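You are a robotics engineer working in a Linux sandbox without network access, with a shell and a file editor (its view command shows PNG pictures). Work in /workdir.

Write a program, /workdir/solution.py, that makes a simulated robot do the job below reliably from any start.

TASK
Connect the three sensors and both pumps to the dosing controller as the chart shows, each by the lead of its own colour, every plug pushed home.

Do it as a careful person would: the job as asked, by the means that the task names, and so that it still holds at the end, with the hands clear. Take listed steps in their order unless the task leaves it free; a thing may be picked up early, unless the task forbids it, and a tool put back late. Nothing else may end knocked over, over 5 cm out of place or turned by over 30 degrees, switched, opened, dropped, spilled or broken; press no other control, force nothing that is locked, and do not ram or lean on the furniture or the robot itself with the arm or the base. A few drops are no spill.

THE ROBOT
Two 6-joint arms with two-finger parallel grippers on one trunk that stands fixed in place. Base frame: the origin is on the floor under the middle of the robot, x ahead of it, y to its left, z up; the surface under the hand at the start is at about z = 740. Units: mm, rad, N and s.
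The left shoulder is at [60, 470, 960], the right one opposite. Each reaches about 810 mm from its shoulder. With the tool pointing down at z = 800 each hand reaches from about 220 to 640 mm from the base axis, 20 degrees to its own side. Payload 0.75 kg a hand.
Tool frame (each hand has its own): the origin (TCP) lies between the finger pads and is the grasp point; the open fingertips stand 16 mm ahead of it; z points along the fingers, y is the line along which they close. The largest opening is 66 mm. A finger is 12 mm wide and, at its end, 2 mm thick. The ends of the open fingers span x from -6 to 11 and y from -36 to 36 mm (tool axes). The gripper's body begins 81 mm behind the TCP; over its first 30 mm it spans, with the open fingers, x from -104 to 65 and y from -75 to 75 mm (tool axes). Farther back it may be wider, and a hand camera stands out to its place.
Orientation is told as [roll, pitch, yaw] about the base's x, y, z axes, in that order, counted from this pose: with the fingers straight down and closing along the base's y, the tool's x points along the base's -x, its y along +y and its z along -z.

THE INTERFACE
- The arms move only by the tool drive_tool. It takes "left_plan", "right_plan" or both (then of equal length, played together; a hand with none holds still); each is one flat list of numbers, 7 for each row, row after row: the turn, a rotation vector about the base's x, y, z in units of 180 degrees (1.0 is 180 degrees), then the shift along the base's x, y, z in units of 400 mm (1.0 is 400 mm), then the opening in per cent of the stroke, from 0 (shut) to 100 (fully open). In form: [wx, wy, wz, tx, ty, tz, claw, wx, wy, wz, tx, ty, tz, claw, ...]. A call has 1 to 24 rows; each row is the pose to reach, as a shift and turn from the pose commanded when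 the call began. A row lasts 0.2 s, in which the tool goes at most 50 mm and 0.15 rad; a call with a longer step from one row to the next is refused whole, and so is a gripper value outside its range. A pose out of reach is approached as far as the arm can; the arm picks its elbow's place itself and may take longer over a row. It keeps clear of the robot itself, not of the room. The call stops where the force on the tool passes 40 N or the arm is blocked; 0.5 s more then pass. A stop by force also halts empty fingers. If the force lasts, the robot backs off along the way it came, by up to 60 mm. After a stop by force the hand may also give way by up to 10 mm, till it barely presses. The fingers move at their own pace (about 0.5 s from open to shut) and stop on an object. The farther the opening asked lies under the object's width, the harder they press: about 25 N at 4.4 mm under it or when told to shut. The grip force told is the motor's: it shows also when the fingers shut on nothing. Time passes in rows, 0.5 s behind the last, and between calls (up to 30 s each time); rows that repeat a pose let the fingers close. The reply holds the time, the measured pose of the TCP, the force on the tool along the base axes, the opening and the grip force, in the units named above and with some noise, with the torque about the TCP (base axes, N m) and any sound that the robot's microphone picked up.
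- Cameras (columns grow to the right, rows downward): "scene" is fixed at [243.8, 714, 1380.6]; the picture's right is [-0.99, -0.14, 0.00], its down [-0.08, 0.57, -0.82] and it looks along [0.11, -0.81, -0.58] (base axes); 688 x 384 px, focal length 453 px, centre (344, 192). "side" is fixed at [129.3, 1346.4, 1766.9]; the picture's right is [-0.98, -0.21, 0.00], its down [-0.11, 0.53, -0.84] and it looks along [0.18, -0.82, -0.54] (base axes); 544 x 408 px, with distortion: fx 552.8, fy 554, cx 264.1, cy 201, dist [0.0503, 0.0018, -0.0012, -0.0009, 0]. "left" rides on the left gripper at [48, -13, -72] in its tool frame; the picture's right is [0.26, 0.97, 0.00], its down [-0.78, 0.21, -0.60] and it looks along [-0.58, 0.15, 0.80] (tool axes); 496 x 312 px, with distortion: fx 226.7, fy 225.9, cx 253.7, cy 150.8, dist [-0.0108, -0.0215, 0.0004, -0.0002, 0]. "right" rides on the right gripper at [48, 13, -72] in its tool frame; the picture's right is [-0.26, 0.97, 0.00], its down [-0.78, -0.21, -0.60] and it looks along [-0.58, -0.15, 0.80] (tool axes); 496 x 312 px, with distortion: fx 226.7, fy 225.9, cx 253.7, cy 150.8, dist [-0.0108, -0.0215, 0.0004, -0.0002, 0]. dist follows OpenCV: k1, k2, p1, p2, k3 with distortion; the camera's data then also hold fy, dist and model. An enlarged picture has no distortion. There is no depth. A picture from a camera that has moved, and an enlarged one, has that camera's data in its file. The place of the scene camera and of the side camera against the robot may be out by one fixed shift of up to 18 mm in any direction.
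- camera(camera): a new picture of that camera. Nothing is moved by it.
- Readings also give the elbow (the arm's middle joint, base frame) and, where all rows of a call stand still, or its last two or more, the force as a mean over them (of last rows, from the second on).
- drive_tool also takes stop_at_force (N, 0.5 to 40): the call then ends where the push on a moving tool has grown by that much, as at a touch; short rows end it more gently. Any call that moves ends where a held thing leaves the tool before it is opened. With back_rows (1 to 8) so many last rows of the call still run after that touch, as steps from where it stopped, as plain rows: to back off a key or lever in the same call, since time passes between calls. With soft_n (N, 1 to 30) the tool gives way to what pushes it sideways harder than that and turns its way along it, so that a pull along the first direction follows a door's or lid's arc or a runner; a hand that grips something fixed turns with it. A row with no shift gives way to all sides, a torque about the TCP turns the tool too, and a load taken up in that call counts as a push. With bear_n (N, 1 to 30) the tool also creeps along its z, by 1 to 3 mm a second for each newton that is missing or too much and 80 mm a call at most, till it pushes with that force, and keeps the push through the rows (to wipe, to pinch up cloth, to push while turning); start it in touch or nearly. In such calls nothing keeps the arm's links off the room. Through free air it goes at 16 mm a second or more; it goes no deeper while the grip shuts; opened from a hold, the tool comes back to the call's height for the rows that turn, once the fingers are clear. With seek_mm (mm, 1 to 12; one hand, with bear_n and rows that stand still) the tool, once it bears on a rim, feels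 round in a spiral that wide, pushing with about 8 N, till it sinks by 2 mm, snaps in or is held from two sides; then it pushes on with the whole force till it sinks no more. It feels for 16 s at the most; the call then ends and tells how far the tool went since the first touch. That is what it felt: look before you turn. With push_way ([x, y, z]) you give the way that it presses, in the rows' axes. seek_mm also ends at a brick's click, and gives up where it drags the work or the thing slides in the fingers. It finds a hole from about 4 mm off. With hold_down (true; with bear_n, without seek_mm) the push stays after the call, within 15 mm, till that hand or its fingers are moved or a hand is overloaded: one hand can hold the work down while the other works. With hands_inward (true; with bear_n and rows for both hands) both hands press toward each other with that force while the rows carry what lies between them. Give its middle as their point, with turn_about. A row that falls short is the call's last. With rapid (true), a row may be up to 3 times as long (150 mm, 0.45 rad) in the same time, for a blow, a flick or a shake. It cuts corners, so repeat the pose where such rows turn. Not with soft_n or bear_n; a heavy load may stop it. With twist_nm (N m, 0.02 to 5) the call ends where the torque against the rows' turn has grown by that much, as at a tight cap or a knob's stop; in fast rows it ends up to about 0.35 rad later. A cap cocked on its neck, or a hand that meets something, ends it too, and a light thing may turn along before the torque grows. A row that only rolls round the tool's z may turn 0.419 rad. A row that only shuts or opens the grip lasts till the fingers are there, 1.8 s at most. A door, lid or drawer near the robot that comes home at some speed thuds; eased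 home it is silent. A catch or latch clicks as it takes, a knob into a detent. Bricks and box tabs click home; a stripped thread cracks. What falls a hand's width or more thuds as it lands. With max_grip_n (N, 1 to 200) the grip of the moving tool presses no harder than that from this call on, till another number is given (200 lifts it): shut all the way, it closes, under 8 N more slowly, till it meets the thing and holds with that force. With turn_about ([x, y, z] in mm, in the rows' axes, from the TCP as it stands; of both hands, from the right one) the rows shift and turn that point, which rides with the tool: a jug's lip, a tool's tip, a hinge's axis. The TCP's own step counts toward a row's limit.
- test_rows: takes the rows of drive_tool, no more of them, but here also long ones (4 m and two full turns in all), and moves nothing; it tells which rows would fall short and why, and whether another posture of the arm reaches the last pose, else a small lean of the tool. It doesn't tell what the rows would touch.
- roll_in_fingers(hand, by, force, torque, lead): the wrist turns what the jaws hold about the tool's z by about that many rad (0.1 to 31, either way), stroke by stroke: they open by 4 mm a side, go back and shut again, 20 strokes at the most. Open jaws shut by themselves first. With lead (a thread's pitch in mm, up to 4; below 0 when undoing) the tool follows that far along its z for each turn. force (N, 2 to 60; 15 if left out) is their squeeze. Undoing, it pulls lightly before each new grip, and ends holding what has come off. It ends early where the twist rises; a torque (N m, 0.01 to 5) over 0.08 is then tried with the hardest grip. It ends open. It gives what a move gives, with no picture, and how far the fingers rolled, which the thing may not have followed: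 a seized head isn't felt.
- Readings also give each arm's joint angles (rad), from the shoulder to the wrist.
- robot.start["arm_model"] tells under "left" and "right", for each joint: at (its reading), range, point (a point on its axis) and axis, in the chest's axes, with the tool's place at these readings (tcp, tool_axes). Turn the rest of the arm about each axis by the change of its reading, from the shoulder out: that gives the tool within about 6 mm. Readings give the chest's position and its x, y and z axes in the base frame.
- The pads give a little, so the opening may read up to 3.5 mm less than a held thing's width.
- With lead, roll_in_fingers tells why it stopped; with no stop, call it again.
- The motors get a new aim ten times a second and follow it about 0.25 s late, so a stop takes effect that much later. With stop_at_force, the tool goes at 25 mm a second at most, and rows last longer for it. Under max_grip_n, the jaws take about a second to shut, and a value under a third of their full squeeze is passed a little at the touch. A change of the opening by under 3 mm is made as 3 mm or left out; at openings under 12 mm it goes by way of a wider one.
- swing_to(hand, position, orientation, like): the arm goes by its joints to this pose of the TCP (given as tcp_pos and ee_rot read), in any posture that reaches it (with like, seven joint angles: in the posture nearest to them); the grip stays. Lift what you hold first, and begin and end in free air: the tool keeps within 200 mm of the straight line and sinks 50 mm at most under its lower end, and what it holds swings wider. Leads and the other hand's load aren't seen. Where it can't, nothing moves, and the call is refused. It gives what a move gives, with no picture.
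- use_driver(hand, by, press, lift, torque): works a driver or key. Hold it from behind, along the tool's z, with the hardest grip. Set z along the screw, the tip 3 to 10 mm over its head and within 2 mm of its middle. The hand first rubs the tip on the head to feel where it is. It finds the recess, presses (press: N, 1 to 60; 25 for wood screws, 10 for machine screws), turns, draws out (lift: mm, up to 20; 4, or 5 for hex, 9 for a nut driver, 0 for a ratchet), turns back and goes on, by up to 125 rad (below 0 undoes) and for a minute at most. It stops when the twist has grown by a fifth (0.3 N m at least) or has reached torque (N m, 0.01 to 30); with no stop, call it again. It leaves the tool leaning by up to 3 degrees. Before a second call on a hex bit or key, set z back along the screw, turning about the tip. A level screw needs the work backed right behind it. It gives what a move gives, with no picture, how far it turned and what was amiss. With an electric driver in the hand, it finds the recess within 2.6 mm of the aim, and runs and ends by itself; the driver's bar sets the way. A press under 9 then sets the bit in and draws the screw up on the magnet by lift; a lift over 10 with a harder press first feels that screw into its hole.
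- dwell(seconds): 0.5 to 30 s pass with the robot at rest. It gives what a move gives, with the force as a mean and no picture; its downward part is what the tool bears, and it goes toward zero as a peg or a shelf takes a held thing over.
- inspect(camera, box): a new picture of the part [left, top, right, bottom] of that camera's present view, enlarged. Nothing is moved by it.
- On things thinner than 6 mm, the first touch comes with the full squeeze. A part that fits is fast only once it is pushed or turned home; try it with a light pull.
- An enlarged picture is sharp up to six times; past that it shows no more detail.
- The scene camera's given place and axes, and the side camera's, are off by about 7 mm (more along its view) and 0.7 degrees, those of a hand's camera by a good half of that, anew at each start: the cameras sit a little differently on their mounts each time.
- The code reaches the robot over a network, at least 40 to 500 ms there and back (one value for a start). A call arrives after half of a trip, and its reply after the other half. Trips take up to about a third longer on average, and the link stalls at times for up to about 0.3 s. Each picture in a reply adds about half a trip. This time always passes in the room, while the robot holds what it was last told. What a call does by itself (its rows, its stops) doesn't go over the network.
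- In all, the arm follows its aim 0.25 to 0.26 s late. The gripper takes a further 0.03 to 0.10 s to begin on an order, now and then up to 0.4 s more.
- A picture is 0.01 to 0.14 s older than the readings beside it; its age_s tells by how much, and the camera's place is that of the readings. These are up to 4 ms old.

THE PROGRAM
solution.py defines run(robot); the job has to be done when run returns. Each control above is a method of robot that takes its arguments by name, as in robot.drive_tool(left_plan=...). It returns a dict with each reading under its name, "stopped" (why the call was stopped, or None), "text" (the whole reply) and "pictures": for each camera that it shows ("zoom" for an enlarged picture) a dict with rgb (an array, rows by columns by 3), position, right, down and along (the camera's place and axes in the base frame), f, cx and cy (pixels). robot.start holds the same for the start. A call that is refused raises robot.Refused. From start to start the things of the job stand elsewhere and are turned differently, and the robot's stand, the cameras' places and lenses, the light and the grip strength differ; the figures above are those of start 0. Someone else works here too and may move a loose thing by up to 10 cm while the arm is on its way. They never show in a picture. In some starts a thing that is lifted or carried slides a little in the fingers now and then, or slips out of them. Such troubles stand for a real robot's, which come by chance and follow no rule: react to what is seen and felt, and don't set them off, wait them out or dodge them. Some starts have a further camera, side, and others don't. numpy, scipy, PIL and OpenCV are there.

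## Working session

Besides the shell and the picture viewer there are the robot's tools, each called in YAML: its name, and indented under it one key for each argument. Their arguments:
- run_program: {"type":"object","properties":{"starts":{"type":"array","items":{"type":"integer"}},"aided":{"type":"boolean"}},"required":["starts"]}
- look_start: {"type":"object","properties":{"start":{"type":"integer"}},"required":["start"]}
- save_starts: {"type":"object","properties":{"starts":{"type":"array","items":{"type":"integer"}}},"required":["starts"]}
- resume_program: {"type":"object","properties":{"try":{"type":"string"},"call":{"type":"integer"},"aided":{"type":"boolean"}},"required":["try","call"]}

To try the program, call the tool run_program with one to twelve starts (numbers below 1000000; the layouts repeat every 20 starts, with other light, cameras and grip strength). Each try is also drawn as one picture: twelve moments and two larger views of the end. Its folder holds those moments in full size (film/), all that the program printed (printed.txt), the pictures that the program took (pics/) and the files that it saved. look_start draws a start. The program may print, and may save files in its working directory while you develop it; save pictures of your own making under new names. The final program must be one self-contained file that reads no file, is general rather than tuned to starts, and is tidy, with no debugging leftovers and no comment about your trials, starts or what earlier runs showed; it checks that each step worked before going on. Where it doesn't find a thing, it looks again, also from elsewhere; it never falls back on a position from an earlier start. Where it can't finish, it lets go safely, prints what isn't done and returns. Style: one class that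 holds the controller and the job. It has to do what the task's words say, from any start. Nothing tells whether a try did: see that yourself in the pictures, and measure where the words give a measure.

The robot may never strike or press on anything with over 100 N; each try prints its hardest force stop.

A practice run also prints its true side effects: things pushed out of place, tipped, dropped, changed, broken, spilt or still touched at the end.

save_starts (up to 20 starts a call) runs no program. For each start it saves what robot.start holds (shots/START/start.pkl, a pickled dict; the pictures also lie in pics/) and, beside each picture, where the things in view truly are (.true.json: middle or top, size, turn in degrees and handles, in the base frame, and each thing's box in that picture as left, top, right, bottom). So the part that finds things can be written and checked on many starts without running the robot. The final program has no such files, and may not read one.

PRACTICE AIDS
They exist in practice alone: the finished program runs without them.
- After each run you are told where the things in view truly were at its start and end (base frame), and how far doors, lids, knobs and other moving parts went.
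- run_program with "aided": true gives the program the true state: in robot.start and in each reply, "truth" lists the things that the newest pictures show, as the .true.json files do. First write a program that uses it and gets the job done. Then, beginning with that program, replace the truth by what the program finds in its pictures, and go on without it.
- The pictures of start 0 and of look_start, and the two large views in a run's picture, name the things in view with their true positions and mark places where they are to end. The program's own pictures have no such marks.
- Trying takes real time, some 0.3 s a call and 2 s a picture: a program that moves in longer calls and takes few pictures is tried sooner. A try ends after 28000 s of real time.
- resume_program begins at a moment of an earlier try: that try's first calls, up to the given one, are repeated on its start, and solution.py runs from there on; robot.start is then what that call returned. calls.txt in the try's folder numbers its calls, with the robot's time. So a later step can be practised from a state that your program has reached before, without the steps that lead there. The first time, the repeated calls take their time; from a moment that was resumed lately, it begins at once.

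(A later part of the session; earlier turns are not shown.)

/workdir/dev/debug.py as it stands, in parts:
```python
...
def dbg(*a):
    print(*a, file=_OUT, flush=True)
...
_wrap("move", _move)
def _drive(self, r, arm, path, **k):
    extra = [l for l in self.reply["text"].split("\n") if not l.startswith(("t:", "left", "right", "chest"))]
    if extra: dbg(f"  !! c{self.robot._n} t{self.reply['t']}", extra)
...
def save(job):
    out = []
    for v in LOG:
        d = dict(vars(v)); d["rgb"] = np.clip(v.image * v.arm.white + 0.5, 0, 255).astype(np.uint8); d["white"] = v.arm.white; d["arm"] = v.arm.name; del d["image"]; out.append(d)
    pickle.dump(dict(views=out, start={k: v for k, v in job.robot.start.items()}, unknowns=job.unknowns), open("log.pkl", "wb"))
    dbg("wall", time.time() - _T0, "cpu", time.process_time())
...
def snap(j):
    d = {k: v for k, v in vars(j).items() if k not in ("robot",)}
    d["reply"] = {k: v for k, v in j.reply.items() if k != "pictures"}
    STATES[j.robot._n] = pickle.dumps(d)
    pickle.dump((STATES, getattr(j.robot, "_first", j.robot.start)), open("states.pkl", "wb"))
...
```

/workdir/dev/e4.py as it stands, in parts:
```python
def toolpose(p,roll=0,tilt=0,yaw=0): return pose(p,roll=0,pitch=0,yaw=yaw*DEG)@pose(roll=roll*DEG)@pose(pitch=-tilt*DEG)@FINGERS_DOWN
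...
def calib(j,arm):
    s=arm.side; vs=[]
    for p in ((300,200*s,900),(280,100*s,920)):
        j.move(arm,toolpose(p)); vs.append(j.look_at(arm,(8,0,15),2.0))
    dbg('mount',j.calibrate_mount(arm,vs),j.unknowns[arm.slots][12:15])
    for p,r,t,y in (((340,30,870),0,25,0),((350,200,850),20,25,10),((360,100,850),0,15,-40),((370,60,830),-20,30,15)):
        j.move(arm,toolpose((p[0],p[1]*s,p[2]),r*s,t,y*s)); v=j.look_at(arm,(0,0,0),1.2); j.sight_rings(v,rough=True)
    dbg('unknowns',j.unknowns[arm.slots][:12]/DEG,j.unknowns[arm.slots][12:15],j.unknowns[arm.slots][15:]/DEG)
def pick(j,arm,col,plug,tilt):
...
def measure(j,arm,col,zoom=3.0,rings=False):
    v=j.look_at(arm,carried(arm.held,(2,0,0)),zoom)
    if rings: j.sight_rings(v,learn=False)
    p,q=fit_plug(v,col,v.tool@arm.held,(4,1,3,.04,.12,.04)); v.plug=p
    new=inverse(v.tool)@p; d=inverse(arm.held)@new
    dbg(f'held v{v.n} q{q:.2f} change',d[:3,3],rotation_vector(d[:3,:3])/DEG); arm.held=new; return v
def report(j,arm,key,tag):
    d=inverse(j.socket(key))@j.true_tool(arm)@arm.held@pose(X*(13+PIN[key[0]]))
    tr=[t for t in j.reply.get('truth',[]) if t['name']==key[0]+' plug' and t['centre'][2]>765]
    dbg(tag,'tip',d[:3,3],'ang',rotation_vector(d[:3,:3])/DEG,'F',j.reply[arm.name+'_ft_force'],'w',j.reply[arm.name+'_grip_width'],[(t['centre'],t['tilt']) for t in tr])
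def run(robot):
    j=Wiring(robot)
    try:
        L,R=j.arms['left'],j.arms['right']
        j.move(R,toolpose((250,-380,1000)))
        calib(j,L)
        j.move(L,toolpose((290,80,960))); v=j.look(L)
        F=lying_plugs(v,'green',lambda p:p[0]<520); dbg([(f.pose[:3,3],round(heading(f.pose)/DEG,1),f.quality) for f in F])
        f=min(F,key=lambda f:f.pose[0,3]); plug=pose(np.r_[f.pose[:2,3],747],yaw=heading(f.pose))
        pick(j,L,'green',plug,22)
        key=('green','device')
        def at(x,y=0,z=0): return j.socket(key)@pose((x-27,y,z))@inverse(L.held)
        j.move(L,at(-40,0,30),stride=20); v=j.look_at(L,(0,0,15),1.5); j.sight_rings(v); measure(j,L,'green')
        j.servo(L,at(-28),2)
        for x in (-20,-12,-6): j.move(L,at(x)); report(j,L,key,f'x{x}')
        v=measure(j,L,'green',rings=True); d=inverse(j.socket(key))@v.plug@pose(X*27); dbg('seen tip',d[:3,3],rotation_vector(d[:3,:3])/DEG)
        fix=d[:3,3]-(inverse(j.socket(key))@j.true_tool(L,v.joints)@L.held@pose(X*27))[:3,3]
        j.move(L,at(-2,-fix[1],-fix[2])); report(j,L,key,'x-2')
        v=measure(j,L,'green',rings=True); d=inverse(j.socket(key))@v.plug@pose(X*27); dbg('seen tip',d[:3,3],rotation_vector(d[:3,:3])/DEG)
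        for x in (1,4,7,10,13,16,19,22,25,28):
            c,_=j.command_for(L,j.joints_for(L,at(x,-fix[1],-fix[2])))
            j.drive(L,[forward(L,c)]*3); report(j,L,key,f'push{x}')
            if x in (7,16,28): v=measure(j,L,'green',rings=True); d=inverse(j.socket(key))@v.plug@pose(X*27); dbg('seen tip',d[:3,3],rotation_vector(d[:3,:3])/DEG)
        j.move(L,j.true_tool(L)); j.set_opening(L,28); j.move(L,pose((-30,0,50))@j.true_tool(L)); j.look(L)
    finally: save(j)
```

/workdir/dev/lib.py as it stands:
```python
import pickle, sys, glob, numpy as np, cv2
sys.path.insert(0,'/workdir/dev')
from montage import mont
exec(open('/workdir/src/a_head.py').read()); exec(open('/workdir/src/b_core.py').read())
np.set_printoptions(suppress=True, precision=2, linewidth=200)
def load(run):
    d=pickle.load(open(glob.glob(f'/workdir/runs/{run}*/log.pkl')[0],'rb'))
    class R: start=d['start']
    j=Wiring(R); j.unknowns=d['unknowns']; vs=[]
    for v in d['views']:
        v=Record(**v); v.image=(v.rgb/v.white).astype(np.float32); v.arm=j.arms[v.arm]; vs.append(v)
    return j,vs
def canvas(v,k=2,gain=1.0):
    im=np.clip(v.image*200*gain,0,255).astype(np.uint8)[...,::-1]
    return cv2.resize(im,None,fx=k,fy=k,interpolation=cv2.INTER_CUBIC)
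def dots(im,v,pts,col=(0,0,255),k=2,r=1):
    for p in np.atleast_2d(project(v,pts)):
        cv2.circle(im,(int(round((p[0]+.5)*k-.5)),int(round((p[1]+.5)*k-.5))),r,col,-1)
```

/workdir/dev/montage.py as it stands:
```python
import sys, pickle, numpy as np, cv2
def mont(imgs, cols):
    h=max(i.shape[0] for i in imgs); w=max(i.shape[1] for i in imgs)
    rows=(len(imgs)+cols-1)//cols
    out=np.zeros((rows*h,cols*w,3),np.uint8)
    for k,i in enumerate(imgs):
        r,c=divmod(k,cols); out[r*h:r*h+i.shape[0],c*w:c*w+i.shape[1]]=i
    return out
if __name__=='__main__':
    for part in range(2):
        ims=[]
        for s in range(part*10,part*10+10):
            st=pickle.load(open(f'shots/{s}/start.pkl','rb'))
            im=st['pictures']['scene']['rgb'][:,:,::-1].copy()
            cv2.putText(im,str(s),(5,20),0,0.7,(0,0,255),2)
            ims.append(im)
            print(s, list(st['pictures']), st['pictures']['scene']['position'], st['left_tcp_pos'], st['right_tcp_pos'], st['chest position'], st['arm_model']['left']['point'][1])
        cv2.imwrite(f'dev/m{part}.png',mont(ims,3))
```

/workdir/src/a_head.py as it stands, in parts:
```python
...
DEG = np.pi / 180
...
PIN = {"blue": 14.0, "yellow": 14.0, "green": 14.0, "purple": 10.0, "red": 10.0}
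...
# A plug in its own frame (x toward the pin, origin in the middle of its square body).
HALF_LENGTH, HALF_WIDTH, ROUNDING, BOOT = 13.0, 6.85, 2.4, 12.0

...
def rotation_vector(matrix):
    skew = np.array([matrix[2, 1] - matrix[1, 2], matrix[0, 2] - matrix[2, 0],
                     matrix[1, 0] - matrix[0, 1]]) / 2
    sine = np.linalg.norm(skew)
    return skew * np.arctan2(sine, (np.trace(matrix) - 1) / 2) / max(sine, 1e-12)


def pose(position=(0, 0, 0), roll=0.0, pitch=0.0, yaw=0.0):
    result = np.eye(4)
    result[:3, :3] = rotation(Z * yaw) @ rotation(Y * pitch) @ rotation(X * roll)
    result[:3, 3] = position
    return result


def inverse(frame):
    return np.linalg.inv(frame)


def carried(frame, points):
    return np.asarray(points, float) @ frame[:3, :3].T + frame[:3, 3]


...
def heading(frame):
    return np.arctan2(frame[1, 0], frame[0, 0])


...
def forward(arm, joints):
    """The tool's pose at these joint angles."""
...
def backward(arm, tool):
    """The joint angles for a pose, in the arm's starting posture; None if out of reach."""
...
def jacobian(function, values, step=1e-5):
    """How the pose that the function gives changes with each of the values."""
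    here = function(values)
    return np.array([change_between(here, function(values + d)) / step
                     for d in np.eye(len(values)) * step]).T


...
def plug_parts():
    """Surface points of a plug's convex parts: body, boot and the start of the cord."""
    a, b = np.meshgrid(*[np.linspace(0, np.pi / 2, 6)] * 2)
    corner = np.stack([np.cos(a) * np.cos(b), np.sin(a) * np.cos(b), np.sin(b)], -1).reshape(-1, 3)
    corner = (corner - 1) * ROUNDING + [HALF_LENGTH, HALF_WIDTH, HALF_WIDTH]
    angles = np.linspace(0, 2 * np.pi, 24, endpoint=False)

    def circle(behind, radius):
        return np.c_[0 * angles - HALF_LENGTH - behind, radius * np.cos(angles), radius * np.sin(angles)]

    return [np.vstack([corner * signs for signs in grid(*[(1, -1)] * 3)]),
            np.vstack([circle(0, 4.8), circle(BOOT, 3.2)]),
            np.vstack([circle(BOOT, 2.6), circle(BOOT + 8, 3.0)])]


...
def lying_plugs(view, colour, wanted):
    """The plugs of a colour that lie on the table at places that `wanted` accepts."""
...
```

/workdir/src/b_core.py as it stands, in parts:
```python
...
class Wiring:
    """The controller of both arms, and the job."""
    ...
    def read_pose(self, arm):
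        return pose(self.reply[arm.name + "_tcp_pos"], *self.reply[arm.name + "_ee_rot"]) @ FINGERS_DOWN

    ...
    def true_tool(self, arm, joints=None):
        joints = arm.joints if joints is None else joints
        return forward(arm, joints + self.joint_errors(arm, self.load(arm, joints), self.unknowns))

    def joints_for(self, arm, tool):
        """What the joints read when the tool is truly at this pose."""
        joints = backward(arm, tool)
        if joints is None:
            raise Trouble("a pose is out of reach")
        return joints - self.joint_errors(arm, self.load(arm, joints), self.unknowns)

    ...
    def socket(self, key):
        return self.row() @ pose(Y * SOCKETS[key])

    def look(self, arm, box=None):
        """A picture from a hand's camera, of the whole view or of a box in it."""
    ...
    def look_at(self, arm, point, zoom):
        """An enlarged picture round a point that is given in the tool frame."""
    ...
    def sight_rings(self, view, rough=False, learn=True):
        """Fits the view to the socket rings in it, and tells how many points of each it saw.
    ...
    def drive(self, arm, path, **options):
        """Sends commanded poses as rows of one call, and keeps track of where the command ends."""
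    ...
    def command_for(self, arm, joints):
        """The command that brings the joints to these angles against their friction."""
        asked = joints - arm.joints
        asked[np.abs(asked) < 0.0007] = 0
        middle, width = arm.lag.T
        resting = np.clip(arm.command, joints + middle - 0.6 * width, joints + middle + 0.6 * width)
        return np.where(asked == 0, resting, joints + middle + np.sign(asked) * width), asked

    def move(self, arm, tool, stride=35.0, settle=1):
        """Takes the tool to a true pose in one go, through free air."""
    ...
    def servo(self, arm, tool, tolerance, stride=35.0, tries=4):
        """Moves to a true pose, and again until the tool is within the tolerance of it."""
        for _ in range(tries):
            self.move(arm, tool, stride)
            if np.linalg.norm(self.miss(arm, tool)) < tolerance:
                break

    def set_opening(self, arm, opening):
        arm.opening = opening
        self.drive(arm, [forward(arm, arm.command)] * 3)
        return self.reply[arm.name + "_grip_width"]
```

View /workdir/dev/m.png

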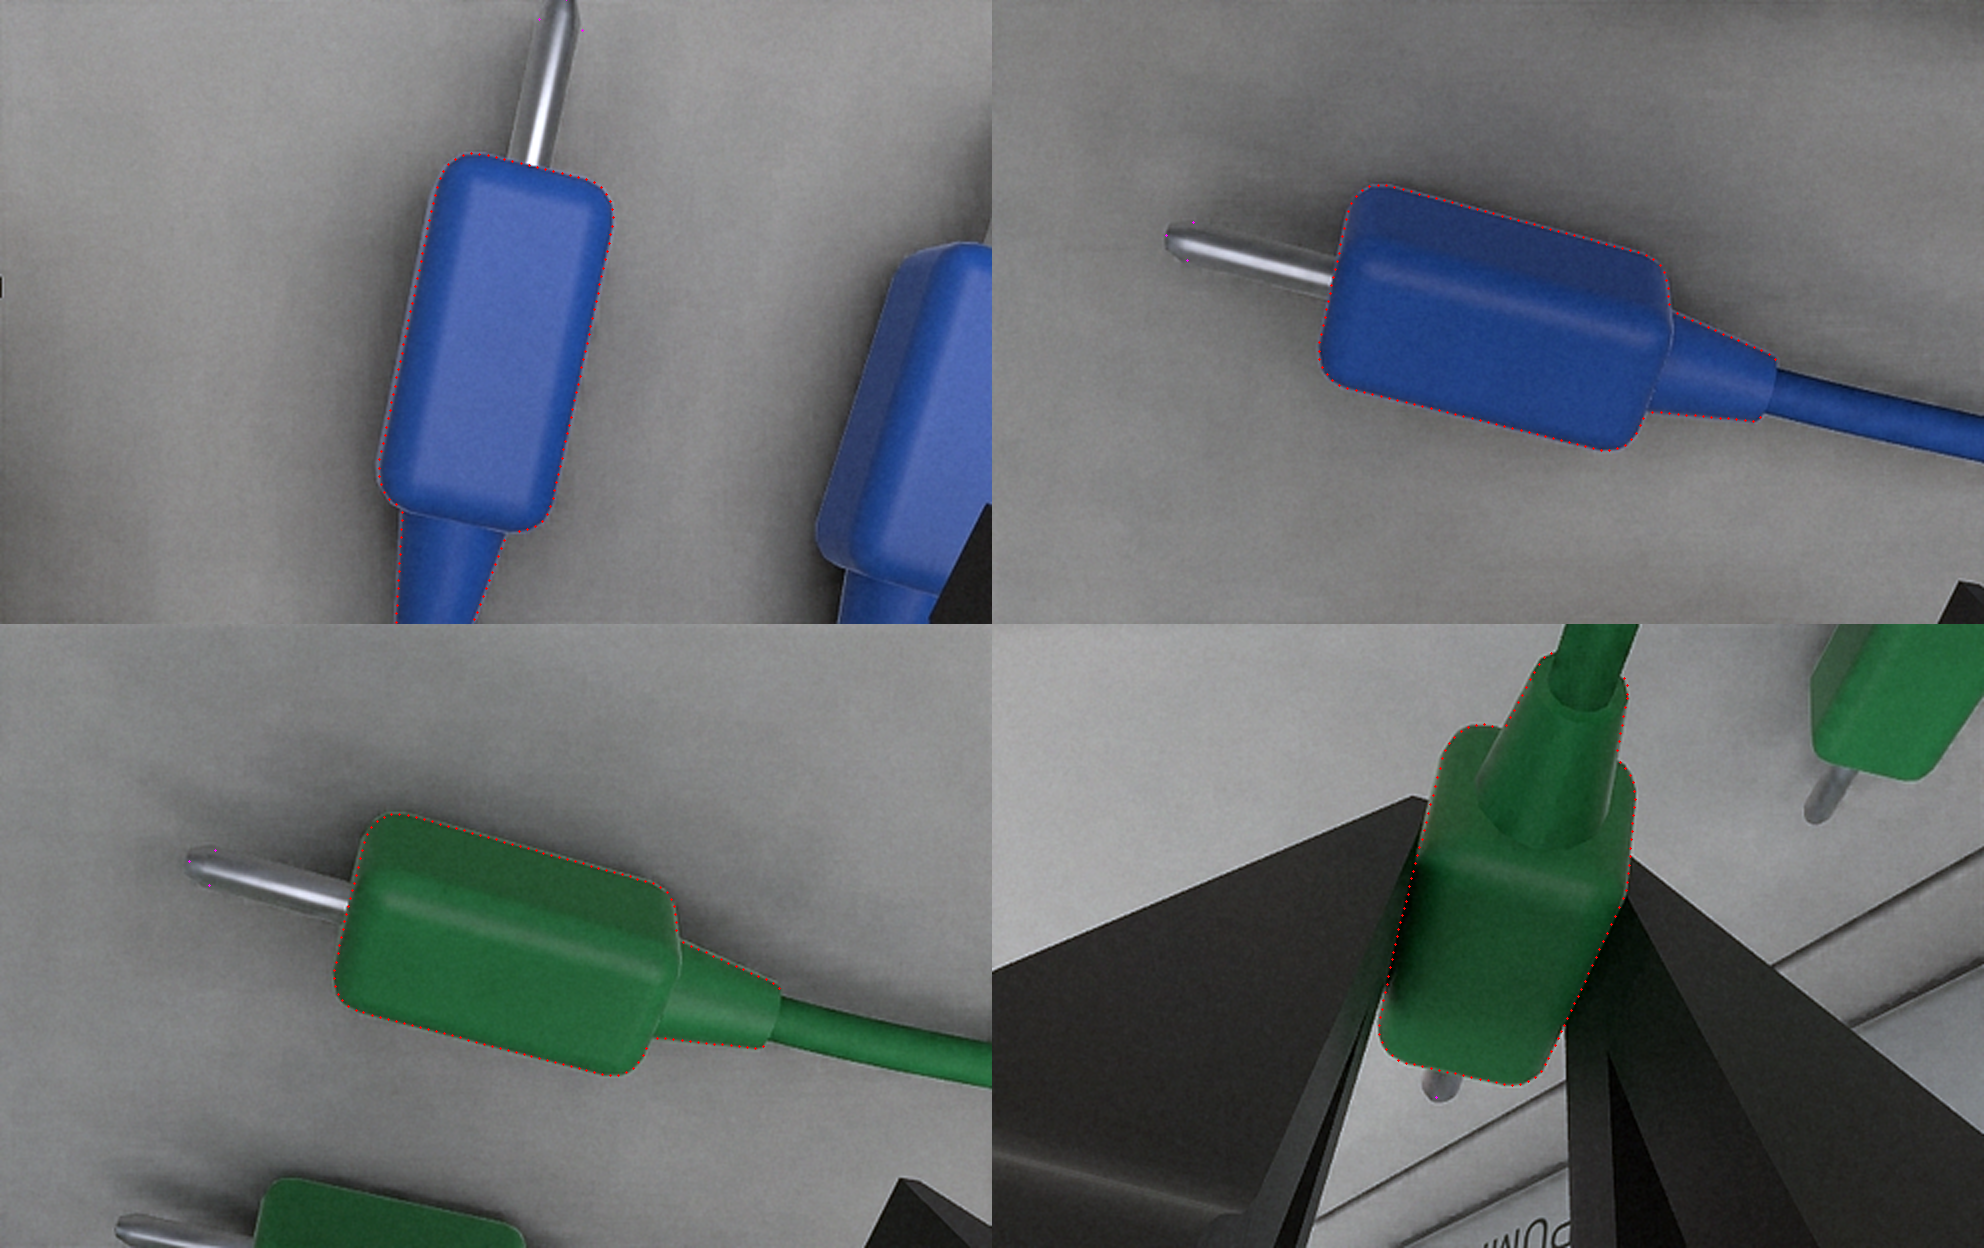

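```bash
cd /workdir; cat dev/base.py | head -60; cat > /tmp/t.py <<'EOF'
exec(open('/workdir/dev/lib.py').read())
for S in (0,1,6,11,13):
    log=pickle.load(open(f'/workdir/runs/005_start{S}/log.pkl','rb'))
    class R: start=pickle.load(open(f'/workdir/shots/{S}/start.pkl','rb'))
    j=Wiring(R)
    if S==0: print([(t,type(c)) for t,r,c in log[:6]]); print(log[3][2])
    break
EOF
python3 /tmp/t.py
```

```text
import numpy as np, pickle, time
from scipy.spatial.transform import Rotation as Rot
R0=np.diag([-1.,1,-1])
def rpy(r,p,y): return Rot.from_euler('xyz',[r,p,y]).as_matrix()@R0
class X:
    quiet=False
    def __init__(s,robot):
        s.r=robot; s.last=robot.start; s.log=[]; s.cmd={}; s.grip={'left':100,'right':100}
        for h in ('left','right'): s.cmd[h]=s.pose(h)
        s.log.append(('start',{k:v for k,v in robot.start.items()},dict(s.cmd)))
    def pose(s,h): return np.array(s.last[h+'_tcp_pos'],float), rpy(*s.last[h+'_ee_rot'])
    def note(s,tag,r):
        if 'left_tcp_pos' in r: s.last=r
        s.log.append((tag,dict(r),dict(s.cmd)))
    def go(s,h,p,R=None,grip=None,step=35,turn=0.12,hold=0,tag='go',**kw):
        p0,Ra=s.cmd[h]
        if R is None: R=Ra
        if grip is not None: s.grip[h]=grip
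        p=np.array(p,float)
        w=Rot.from_matrix(R@Ra.T).as_rotvec(); d=p-p0
        n=max(1,int(np.ceil(max(np.linalg.norm(d)/step,np.linalg.norm(w)/turn))))
        k=int(np.ceil(n/(24-hold)))
        m=int(np.ceil(n/k))
        for j in range(k):
            rows=[]
            for i in list(range(1,m+1))+[m]*hold:
                rows+=list(w*i/m/k/np.pi)+list(d*i/m/k/400)+[s.grip[h]]
            r=s.r.drive_tool(**{h+'_plan':[float(x) for x in rows]},**kw)
            s.cmd[h]=(p0+d*(j+1)/k,Rot.from_rotvec(w*(j+1)/k).as_matrix()@Ra)
            s.note(tag,r)
            if r['stopped']:
                print('STOP',r['stopped']); break
        pm,Rm=s.pose(h)
        if not s.quiet: print(tag,h,'t',r['t'],'cmd',p.round(1),'err',(pm-p).round(1),'rot',np.degrees(Rot.from_matrix(Rm@R.T).as_rotvec()).round(2),'F',r[h+'_ft_force'],'w',r[h+'_grip_width'],r[h+'_grasp_force'])
        return r
    def cam(s,c,tag='cam'):
        r=s.r.camera(camera=c); s.note(tag,r); return r['pictures'][c]
    def zoom(s,c,box,tag='zoom'):
        r=s.r.inspect(camera=c,box=[float(b) for b in box]); s.note(tag+':'+c,r); return r['pictures']['zoom']
    def save(s): pickle.dump(s.log,open('log.pkl','wb'))
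def proj(c,P):
    d=np.array(P,float)-c['position']; z=d@c['along']
    return np.array([c['cx']+c['f']*(d@c['right'])/z,c['cy']+c['f']*(d@c['down'])/z])
[('start', <class 'dict'>), ('go', <class 'dict'>), ('go', <class 'dict'>), ('full0:left', <class 'dict'>), ('mid0:left', <class 'dict'>), ('go', <class 'dict'>)]
{'left': (array([ 300.,  250., 1000.]), array([[-1.,  0., -0.],
       [ 0.,  1.,  0.],
       [ 0., -0., -1.]])), 'right': (array([ 300., -330., 1020.]), array([[-1.,  0.,  0.],
       [ 0.,  1.,  0.],
       [ 0., -0., -1.]]))}
```

```bash
cd /workdir; cat > /tmp/t.py <<'EOF'
exec(open('/workdir/dev/lib.py').read())
for S in (0,1,6,11,13):
    log=pickle.load(open(f'/workdir/runs/005_start{S}/log.pkl','rb'))
    class R: start=pickle.load(open(f'/workdir/shots/{S}/start.pkl','rb'))
    j=Wiring(R)
    for h,arm in j.arms.items():
        A=[];prev=None
        for t,r,c in log[1:]:
            if t!='go' or r['stopped']: continue
            if prev is not None and np.allclose(prev,c[h][0]): continue
            prev=c[h][0]; j.reply=r
            C=pose(c[h][0]); C[:3,:3]=c[h][1]; qc=backward(arm,C); q=backward(arm,j.read_pose(arm))
            if qc is None or q is None: continue
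            J=jacobian(lambda x:forward(arm,x),q); F=r.get(h+'_mean force',r[h+'_ft_force'])
            tau=J[:3].T@F/1000+J[3:].T@r[h+'_torque']
            A.append(np.r_[qc-q,tau,j.load(arm,q)])
        A=np.array(A); out=[]
        for k in range(6):
            M=np.c_[A[:,k],np.ones(len(A)),A[:,12+k]]; c=np.linalg.lstsq(M,-A[:,6+k],rcond=None)[0]
            out.append('%6.1f(%.2f/%.2f)'%(c[0],np.std(M@c+A[:,6+k]),np.std(A[:,6+k])))
        print(S,h,len(A),*out)
EOF
python3 /tmp/t.py
```

```text
0 left 12   16.2(0.91/0.91)   -3.6(0.42/0.51)  176.9(1.69/3.54)    1.9(0.20/0.24) -111.4(1.87/2.30)   -0.8(0.03/0.04)
0 right 12  -60.7(0.62/0.69)   -6.8(0.32/0.41)  113.1(2.16/3.29)   -6.2(0.18/0.25)  -63.4(1.75/2.10)   -0.8(0.03/0.04)
1 left 12  -25.3(0.92/0.92)    8.7(0.53/0.79)  256.7(2.25/3.89)   10.5(0.21/0.29)  -78.7(2.23/2.46)   -0.9(0.03/0.04)
1 right 12  -65.0(0.75/0.79)    7.1(0.38/0.42)  123.3(2.07/3.16)   -6.9(0.14/0.20)  -45.3(1.85/2.09)   -1.0(0.03/0.04)
6 left 12  -12.4(0.74/0.74)    2.6(0.40/0.44)  144.9(2.11/3.11)    4.5(0.16/0.22)  -78.9(1.69/2.01)   -0.5(0.03/0.04)
6 right 12  -59.7(0.69/0.75)   -8.8(0.46/0.54)  132.8(2.37/3.67)   -3.8(0.21/0.24)  -44.5(2.13/2.35)   -1.6(0.03/0.04)
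11 left 12  -57.1(0.79/0.84)  -29.2(0.82/0.95)  137.3(2.38/3.96)   -3.0(0.23/0.29)  -83.3(2.02/2.45)   -0.8(0.05/0.05)
11 right 12  -10.1(0.75/0.75)    2.2(0.41/0.45)  160.5(1.89/3.27)    3.9(0.17/0.21)  -61.2(1.88/2.15)   -0.8(0.04/0.05)
13 left 12  -33.8(0.76/0.78)    1.8(0.49/0.50)  140.9(1.82/3.08)   -4.4(0.18/0.21)  -67.5(1.74/2.04)   -0.6(0.03/0.04)
13 right 12   -8.6(0.87/0.87)  -17.2(0.46/0.61)  187.9(1.98/3.83)    4.8(0.21/0.26) -112.7(1.96/2.38)   -0.5(0.02/0.03)
```

```bash
cd /workdir; ls runs/006_start0; sed -n 44,48p runs/006_start0/calls.txt | cut -c1-300
python3 - <<'EOF'
import re
s=open('/workdir/src/a_head.py').read()
s=s.replace("HALF_LENGTH, HALF_WIDTH, ROUNDING, BOOT = 13.0, 6.85, 2.4, 12.0","HALF_LENGTH, HALF_WIDTH, ROUNDING, BOOT = 14.0, 6.97, 2.95, 10.2")
s=s.replace("np.vstack([circle(0, 4.8), circle(BOOT, 3.2)])","np.vstack([circle(0, 4.45), circle(BOOT, 2.9)])").replace("np.vstack([circle(BOOT, 2.6), circle(BOOT + 8, 3.0)])","np.vstack([circle(BOOT, 2.0), circle(BOOT + 8, 2.4)])")
open('/workdir/src/a_head.py','w').write(s)
s=open('/workdir/dev/debug.py').read()
s=s.replace("def _drive(self, r, arm, path, **k):\n","DRIVES = []\ndef _drive(self, r, arm, path, **k):\n    DRIVES.append(dict(call=self.robot._n, arm=arm.name, joints=arm.joints.copy(), command=arm.command.copy(), lag=arm.lag.copy(), options=k, reply={a: b for a, b in self.reply.items() if a != 'pictures'}))\n")
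s=s.replace('("t:", "left", "right", "chest")','("t:", "left", "right", "chest", "stops so far")').replace("unknowns=job.unknowns)","unknowns=job.unknowns, drives=DRIVES)")
open('/workdir/dev/debug.py','w').write(s)
s=open('/workdir/dev/e4.py').read()
s=s[:s.index('def run(robot)')].replace("13+PIN","14+PIN").replace("(4,1,3,.04,.12,.04)","(3,.5,.7,.01,.015,.01)")
open('/workdir/dev/ebase.py','w').write(s)
EOF
cat > dev/e6.py <<'EOF'
def run(robot):
    j=Wiring(robot)
    try:
        L,R=j.arms['left'],j.arms['right']
        j.move(R,toolpose((250,-380,1000)))
        calib(j,L)
        j.move(L,toolpose((290,80,960))); v=j.look(L)
        F=lying_plugs(v,'green',lambda p:p[0]<520); dbg([(f.pose[:3,3],round(heading(f.pose)/DEG,1),f.quality) for f in F])
        f=min(F,key=lambda f:f.pose[0,3]); plug=pose(np.r_[f.pose[:2,3],747],yaw=heading(f.pose))
        pick(j,L,'green',plug,22)
        key=('green','device')
        def at(x,y=0,z=0): return j.socket(key)@pose((x-28,y,z))@inverse(L.held)
        j.move(L,at(-40,0,30),stride=20); v=j.look_at(L,(0,0,15),1.5); j.sight_rings(v)
        j.servo(L,at(-28),2)
        for x in (-20,-12,-6): j.move(L,at(x)); report(j,L,key,f'x{x}')
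        snap(j); dbg('SNAP',robot._n)
        def seen():
            v=j.look_at(L,carried(L.held,(2,0,0)),3); j.sight_rings(v,learn=False)
            d=inverse(j.socket(key))@v.tool@L.held@pose(X*28); dbg('seen tip',d[:3,3],rotation_vector(d[:3,:3])/DEG); return d,v
        d,v=seen()
        fix=d[:3,3]-(inverse(j.socket(key))@j.true_tool(L,v.joints)@L.held@pose(X*28))[:3,3]
        j.move(L,at(-2,-fix[1],-fix[2])); report(j,L,key,'x-2'); seen()
        for x in (1,4,7,10,13,16,19,22,25,28,31):
            c,_=j.command_for(L,j.joints_for(L,at(x,-fix[1],-fix[2])))
            ok=j.drive(L,[forward(L,c)]*3); report(j,L,key,f'push{x}'); snap(j)
            if x in (7,16,28): seen()
            if not ok: break
        j.move(L,j.true_tool(L)); seen(); j.set_opening(L,28); j.move(L,pose((-30,0,50))@j.true_tool(L)); j.look(L)
    finally: save(j)
EOF
cat src/a_head.py src/b_core.py dev/debug.py dev/ebase.py dev/e6.py > solution.py
```

```text
calls.txt
dbg.txt
film
film.png
log.pkl
pics
printed.txt
solution.py
44 69.3 s drive_tool
45 70.9 s drive_tool
46 71.4 s inspect
47 73.1 s drive_tool
48 74.6 s drive_tool
```

run_program:
  starts: [0]
  aided: true

```text
start 0: the program ran to its end; ended at 81 s after 51 calls; force stops 1, the hardest at 40 N; side effects: none; picture: runs/008_start0/film.png
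truly, at the start (base frame, mm): blue lead middle [322.0, 122.0, 744.0]; blue plug middle [255.0, -3.0, 747.0], turned 136.0 degrees; blue plug middle [294.0, -11.0, 747.0], turned -164.0 degrees; yellow lead middle [344.0, 140.0, 745.0]; yellow plug middle [347.0, 0.0, 747.0], turned -61.0 degrees; yellow plug middle [385.0, 7.0, 747.0], turned -67.0 degrees; green lead middle [400.0, 178.0, 745.0]; green plug middle [438.0, 44.0, 747.0], turned 14.0 degrees; green plug middle [477.0, 61.0, 747.0], turned 26.0 degrees; purple lead middle [377.0, -227.0, 743.0]; purple plug middle [314.0, -103.0, 747.0], turned 117.0 degrees; purple plug middle [353.0, -94.0, 747.0], turned -50.0 degrees; red lead middle [438.0, -288.0, 744.0]; red plug middle [439.0, -151.0, 747.0], turned -129.0 degrees; red plug middle [478.0, -157.0, 747.0], turned 177.0 degrees
truly, at the end (base frame, mm): blue lead middle [321.0, 123.0, 744.0]; blue plug middle [255.0, -3.0, 747.0], turned 145.0 degrees; blue plug middle [294.0, -11.0, 747.0], turned -176.0 degrees; yellow lead middle [341.0, 140.0, 745.0]; yellow plug middle [347.0, 0.0, 747.0], turned -64.0 degrees; yellow plug middle [384.0, 8.0, 747.0], turned -70.0 degrees; green lead middle [407.0, 198.0, 750.0]; green plug middle [518.0, 199.0, 785.0], turned -172.0 degrees; green plug middle [476.0, 61.0, 747.0], turned 49.0 degrees; purple lead middle [377.0, -227.0, 743.0]; purple plug middle [314.0, -103.0, 747.0], turned 117.0 degrees; purple plug middle [353.0, -94.0, 747.0], turned -50.0 degrees; red lead middle [438.0, -288.0, 744.0]; red plug middle [439.0, -151.0, 747.0], turned -129.0 degrees; red plug middle [478.0, -157.0, 747.0], turned 177.0 degrees; lead chart middle [777.0, -103.0, 873.0], turned -99.0 degrees
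```

```bash
cd /workdir; grep -v "  move" runs/008*/dbg.txt | tail -40 | cut -c1-260
```

```text
mount True [ 9.2  2.2 -1.5]
  rings v2 {} local [0. 0. 0.] [0. 0. 0.] row [0. 0. 0.] 0.0
  rings v3 {} local [0. 0. 0.] [0. 0. 0.] row [0. 0. 0.] 0.0
  rings v4 {'grd': 48, 'blc': 14, 'yec': 48, 'grc': 48, 'puc': 48, 'rec': 48} local [ 0.  0. -0.] [ 0. -0.  0.] row [532.9   8.6   0.1] -1.58
  rings v5 {'yed': 20, 'grd': 48, 'blc': 48, 'yec': 48, 'grc': 22, 'puc': 48, 'rec': 48} local [-0.   0.2  0. ] [-0.1 -0.   0. ] row [536.6  14.6   0.4] 0.44
unknowns [ 0.   0.2 -0.3 -1.7 -0.1  2.1  0.   0.  -0.   0.   0.   0. ] [ 9.1  2.2 -1.4] [ 0.  -0.  -0.1]
[(array([482.7,  66.4, 746.8]), np.float64(-60.4), np.float64(0.9736842105263158)), (array([444.6,  49.4, 746.8]), np.float64(-63.6), np.float64(0.9868421052631579))]
near [(array([446.1,  49.5, 745.4]), np.float64(-64.8), np.float64(0.9866666666666667))]
width 12.9
held v8 q0.58 change [-0.4 -0.1 -0. ] [-0.  -0.1  0.4]
  rings v9 {'bld': 48, 'yed': 21, 'blc': 46} local [ 0.  -0.1  0.2] [ 0.  -0.1  0.1] row [536.7  16.1   0.5] 0.67
x-20 tip [-20.7  -2.   -0. ] ang [0.  0.1 0.2] F [-10.7, 7.6, 2.4] w 12.9 [([483.0, 197.0, 786.0], 90)]
x-12 tip [-12.   -0.   -1.4] ang [0.1 0.3 0.1] F [-10.9, 7.6, 1.6] w 12.9 [([491.0, 199.0, 784.0], 90)]
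x-6 tip [-4.8  0.3 -0.7] ang [ 0.3  0.1 -0.4] F [-10.4, 7.0, 2.3] w 12.9 [([498.0, 200.0, 785.0], 90)]
SNAP 33
  rings v10 {'grd': 15} local [ 0.5 -0.2  0.2] [-0. -0. -0.] row [536.7  16.1   0.5] 0.67
seen tip [-4.7  0.3 -0.8] [ 0.3  0.1 -0.5]
x-2 tip [-2.9  0.5 -0.1] ang [-0.2 -0.1  0.5] F [-9.6, 7.2, 2.6] w 12.9 [([501.0, 199.0, 786.0], 90)]
  rings v11 {'grd': 19} local [ 0.3 -0.2  0.2] [-0. -0. -0.] row [536.7  16.1   0.5] 0.67
seen tip [-2.4  0.3 -0.2] [-0.1 -0.2  0.5]
push1 tip [ 1.1 -0.7 -0.7] ang [-0.2  0.2  0.1] F [-7.8, 6.0, 1.9] w 12.9 [([504.0, 199.0, 785.0], 90)]
push4 tip [ 3.2 -0.7 -0.6] ang [-0.   0.  -0.3] F [-12.1, 7.5, 3.0] w 12.9 [([507.0, 199.0, 785.0], 90)]
push7 tip [ 5.1 -0.7 -0.5] ang [-0.3  0.4  0.2] F [-15.2, 7.0, 3.9] w 12.9 [([508.0, 199.0, 785.0], 89)]
  rings v12 {'grd': 20} local [ 0.1 -0.2  0.3] [-0.  0.  0.] row [536.7  16.1   0.5] 0.67
seen tip [ 4.6 -0.6 -0.7] [-0.3  0.3  0.1]
push10 tip [ 8.3 -0.8 -0.7] ang [ 0.   0.2 -0.2] F [-15.3, 7.0, 3.6] w 12.9 [([512.0, 199.0, 785.0], 90)]
push13 tip [ 9.1 -0.7 -0.8] ang [-0.1  0.4  0.1] F [-21.5, 10.0, 6.7] w 12.9 [([512.0, 199.0, 785.0], 89)]
push16 tip [10.4 -0.7 -1.1] ang [0.  0.7 0. ] F [-24.1, 12.1, 8.0] w 12.9 [([513.0, 199.0, 785.0], 89)]
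  rings v13 {'grd': 17} local [0.4 0.1 0.2] [ 0. -0. -0.] row [536.7  16.1   0.5] 0.67
seen tip [10.3 -0.5 -1. ] [0.1 0.6 0. ]
  !! c45 t70.6 ['heard: snap']
push19 tip [14.8 -0.8 -1.7] ang [ 0.3  0.7 -0.1] F [-22.8, 11.2, 6.8] w 12.9 [([518.0, 199.0, 785.0], 91)]
push22 tip [15.1 -0.8 -2. ] ang [ 0.6  1.1 -0. ] F [-26.7, 11.2, 11.7] w 12.9 [([518.0, 199.0, 785.0], 91)]
  !! c47 t73.7 ['stopped in row 3 (left hand): the force on the tool passed its limit at 40 N (the readings are from after the stop); the commanded pose is now the measured one']
push25 tip [15.  -0.6 -2.2] ang [0.6 1.2 0.1] F [-4.5, 3.1, 3.6] w 12.9 [([518.0, 199.0, 784.0], 91)]
  rings v14 {} local [0. 0. 0.] [0. 0. 0.] row [536.7  16.1   0.5] 0.67
seen tip [14.8 -0.5 -2.6] [ 0.6  1.3 -0. ]
wall 124.14433550834656 cpu 1.578136024
```

```bash
cd /workdir; cat > /tmp/t.py <<'EOF'
exec(open('/workdir/dev/lib.py').read())
j,vs=load('008'); d=pickle.load(open(glob.glob('/workdir/runs/008*/log.pkl')[0],'rb'))
arm=j.arms['left']
for r in d['drives']:
    if r['arm']!='left' or r['call']<26: continue
    q=r['joints']; J=jacobian(lambda x:forward(arm,x),q); rp=r['reply']; F=np.array(rp.get('left_mean force',rp['left_ft_force']))
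    tau=J[:3].T@F/1000
    print(r['call'],((r['command']-q)*1000).round(1),'tauF',(-tau).round(2),'F',F,'T',rp['left_torque'])
print(d['drives'][-6]['reply']['text']); print(d['drives'][-6]['reply'].keys())
EOF
python3 /tmp/t.py | cut -c1-330
```

```text
27 [  7.3 -16.9 -17.9 -12.1  12.6  19.9] tauF [-0.8  -0.14  4.03  0.21  2.41  0.  ] F [10.7 -9.1 -4.1] T [0.2, 0.22, 0.13]
29 [  3.9  29.8 -47.3  -1.9  22.    4.9] tauF [ 0.13  0.15 -3.36 -0.28 -1.92 -0.  ] F [-9.7  6.6  4.3] T [0.13, 0.09, 0.06]
30 [  2.3  26.5 -45.9   5.8  30.3  -5.5] tauF [ 0.13 -0.79 -4.2  -0.37 -2.19 -0.  ] F [-10.6   7.2   2.7] T [-0.2, -0.24, -0.06]
31 [ -2.   24.4 -39.7   3.5  22.7 -10.4] tauF [ 0.32 -0.96 -4.34 -0.34 -2.3  -0.  ] F [-10.7   7.6   2.4] T [-0.19, -0.23, -0.11]
32 [ -0.6  20.6 -36.6  -1.1  20.3  -6.2] tauF [ 0.35 -1.39 -4.6  -0.35 -2.37 -0.  ] F [-10.9   7.6   1.6] T [-0.2, -0.25, -0.1]
33 [  1.7  17.3 -31.1  -3.6  16.5   7.5] tauF [ 0.28 -0.89 -4.06 -0.3  -2.2  -0.  ] F [-10.4   7.    2.3] T [-0.2, -0.09, -0.04]
35 [ -0.6  20.3 -36.8   1.8  18.    1.4] tauF [ 0.59 -0.64 -3.76 -0.21 -2.12 -0.  ] F [-9.6  7.2  2.6] T [-0.04, 0.01, 0.0]
37 [ -0.4  17.2 -31.4  -5.9  15.7   1.8] tauF [ 0.4  -0.97 -4.06 -0.27 -2.21 -0.  ] F [-10.24   7.1    2.09] T [-0.19, -0.23, -0.09]
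38 [ -1.7  19.9 -37.2  -9.2  19.5   4.5] tauF [ 0.06 -0.79 -4.44 -0.37 -2.45 -0.  ] F [-12.15   7.46   3.  ] T [-0.14, -0.12, 0.01]
39 [ -1.4  21.2 -36.7 -11.3  14.9   3.7] tauF [-0.09 -0.92 -5.5  -0.48 -3.06 -0.  ] F [-15.42   9.04   3.86] T [-0.3, -0.13, -0.03]
41 [ -2.7  21.  -38.8 -10.2  17.7   3.2] tauF [-0.58 -0.19 -4.07 -0.46 -2.34 -0.  ] F [-12.92   6.4    4.14] T [-0.23, -0.14, -0.08]
42 [ -4.2  24.4 -43.5  -7.7  15.5  -0.8] tauF [-0.53 -0.23 -6.41 -0.63 -3.77 -0.  ] F [-20.1   10.76   6.69] T [-0.15, -0.26, 0.0]
43 [ -6.3  25.9 -46.1 -16.6  11.7   0.6] tauF [-1.2  -0.37 -7.31 -0.85 -4.25 -0.  ] F [-23.48  11.26   7.38] T [-0.3, -0.27, 0.07]
45 [ -5.8  20.6 -38.4 -13.8   0.5   3.8] tauF [-0.93 -0.38 -7.17 -0.78 -4.23 -0.  ] F [-22.93  11.43   7.23] T [-0.01, -0.07, 0.06]
46 [ -8.9  22.4 -40.  -17.1  -9.1   3.4] tauF [-1.35  0.59 -8.48 -0.97 -5.32 -0.  ] F [-29.33  14.25  11.21] T [0.24, 0.13, 0.17]
47 [  3.4  -2.6 -22.6  -3.4  14.3   1.8] tauF [-1.3   1.62 -8.54 -0.95 -5.64 -0.  ] F [-31.29  15.52  13.92] T [-0.15, -0.26, -0.11]
48 [  4.4  -2.2 -22.4  -8.6  14.1   6.9] tauF [-0.03  0.51 -0.93 -0.07 -0.71 -0.  ] F [-3.88  2.22  2.36] T [-0.12, -0.18, -0.1]
50 [  4.   -2.5 -21.7  -7.8  13.1   4.1] tauF [ 0.09 -0.35 -0.86 -0.05 -0.45 -0.  ] F [-1.98  1.36  0.08] T [-0.06, -0.15, -0.06]
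51 [ 11.2 -30.   -7.7  -9.   12.8  14.5] tauF [ 0.01 -0.43  3.6   0.3   2.39  0.  ] F [11.7 -7.3 -4.1] T [-0.16, -0.25, -0.15]
t: 70.6
left_tcp_pos: [515.3, 202.6, 795.2]
left_ee_rot: [0.003, -0.354, -0.019]
left_ft_force: [-22.8, 11.2, 6.8]
left_mean force: [-22.93, 11.43, 7.23]
left_torque: [-0.01, -0.07, 0.06]
left_grip_width: 12.9
left_grasp_force: 25.1
left_joint angles: [0.606, 0.651, 0.0, 1.562, -0.325, 0.658, 0.817]
left_elbow: [249.0, 340.0, 1162.0]
right_tcp_pos: [246.3, -382.1, 1005.4]
right_ee_rot: [0.017, -0.007, 0.002]
right_ft_force: [1.2, 1.1, -0.9]
right_mean force: [0.84, 0.53, 0.17]
right_torque: [-0.03, -0.02, -0.01]
right_grip_width: 66.1
right_grasp_force: 0.1
right_joint angles: [0.428, -0.504, 0.0, 2.231, 0.014, 1.403, 0.422]
right_elbow: [-25.1, -507.9, 1251.1]
left joints allow a turn about the tool's z of: [3.84, -2.269]
chest position: [-0.3, 0.0, 960.2]
chest axes: [[1.0, 0.0, 0.0003], [0.0, 1.0, -0.0001], [-0.0003, 0.0001, 1.0]]
heard: snap
dict_keys(['stopped', 'text', 't', 'left_tcp_pos', 'left_ee_rot', 'left_ft_force', 'left_mean force', 'left_torque', 'left_grip_width', 'left_grasp_force', 'left_joint angles', 'left_elbow', 'right_tcp_pos', 'right_ee_rot', 'right_ft_force', 'right_mean force', 'right_torque', 'right_grip_width', 'right_grasp_force', 'right_join
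```

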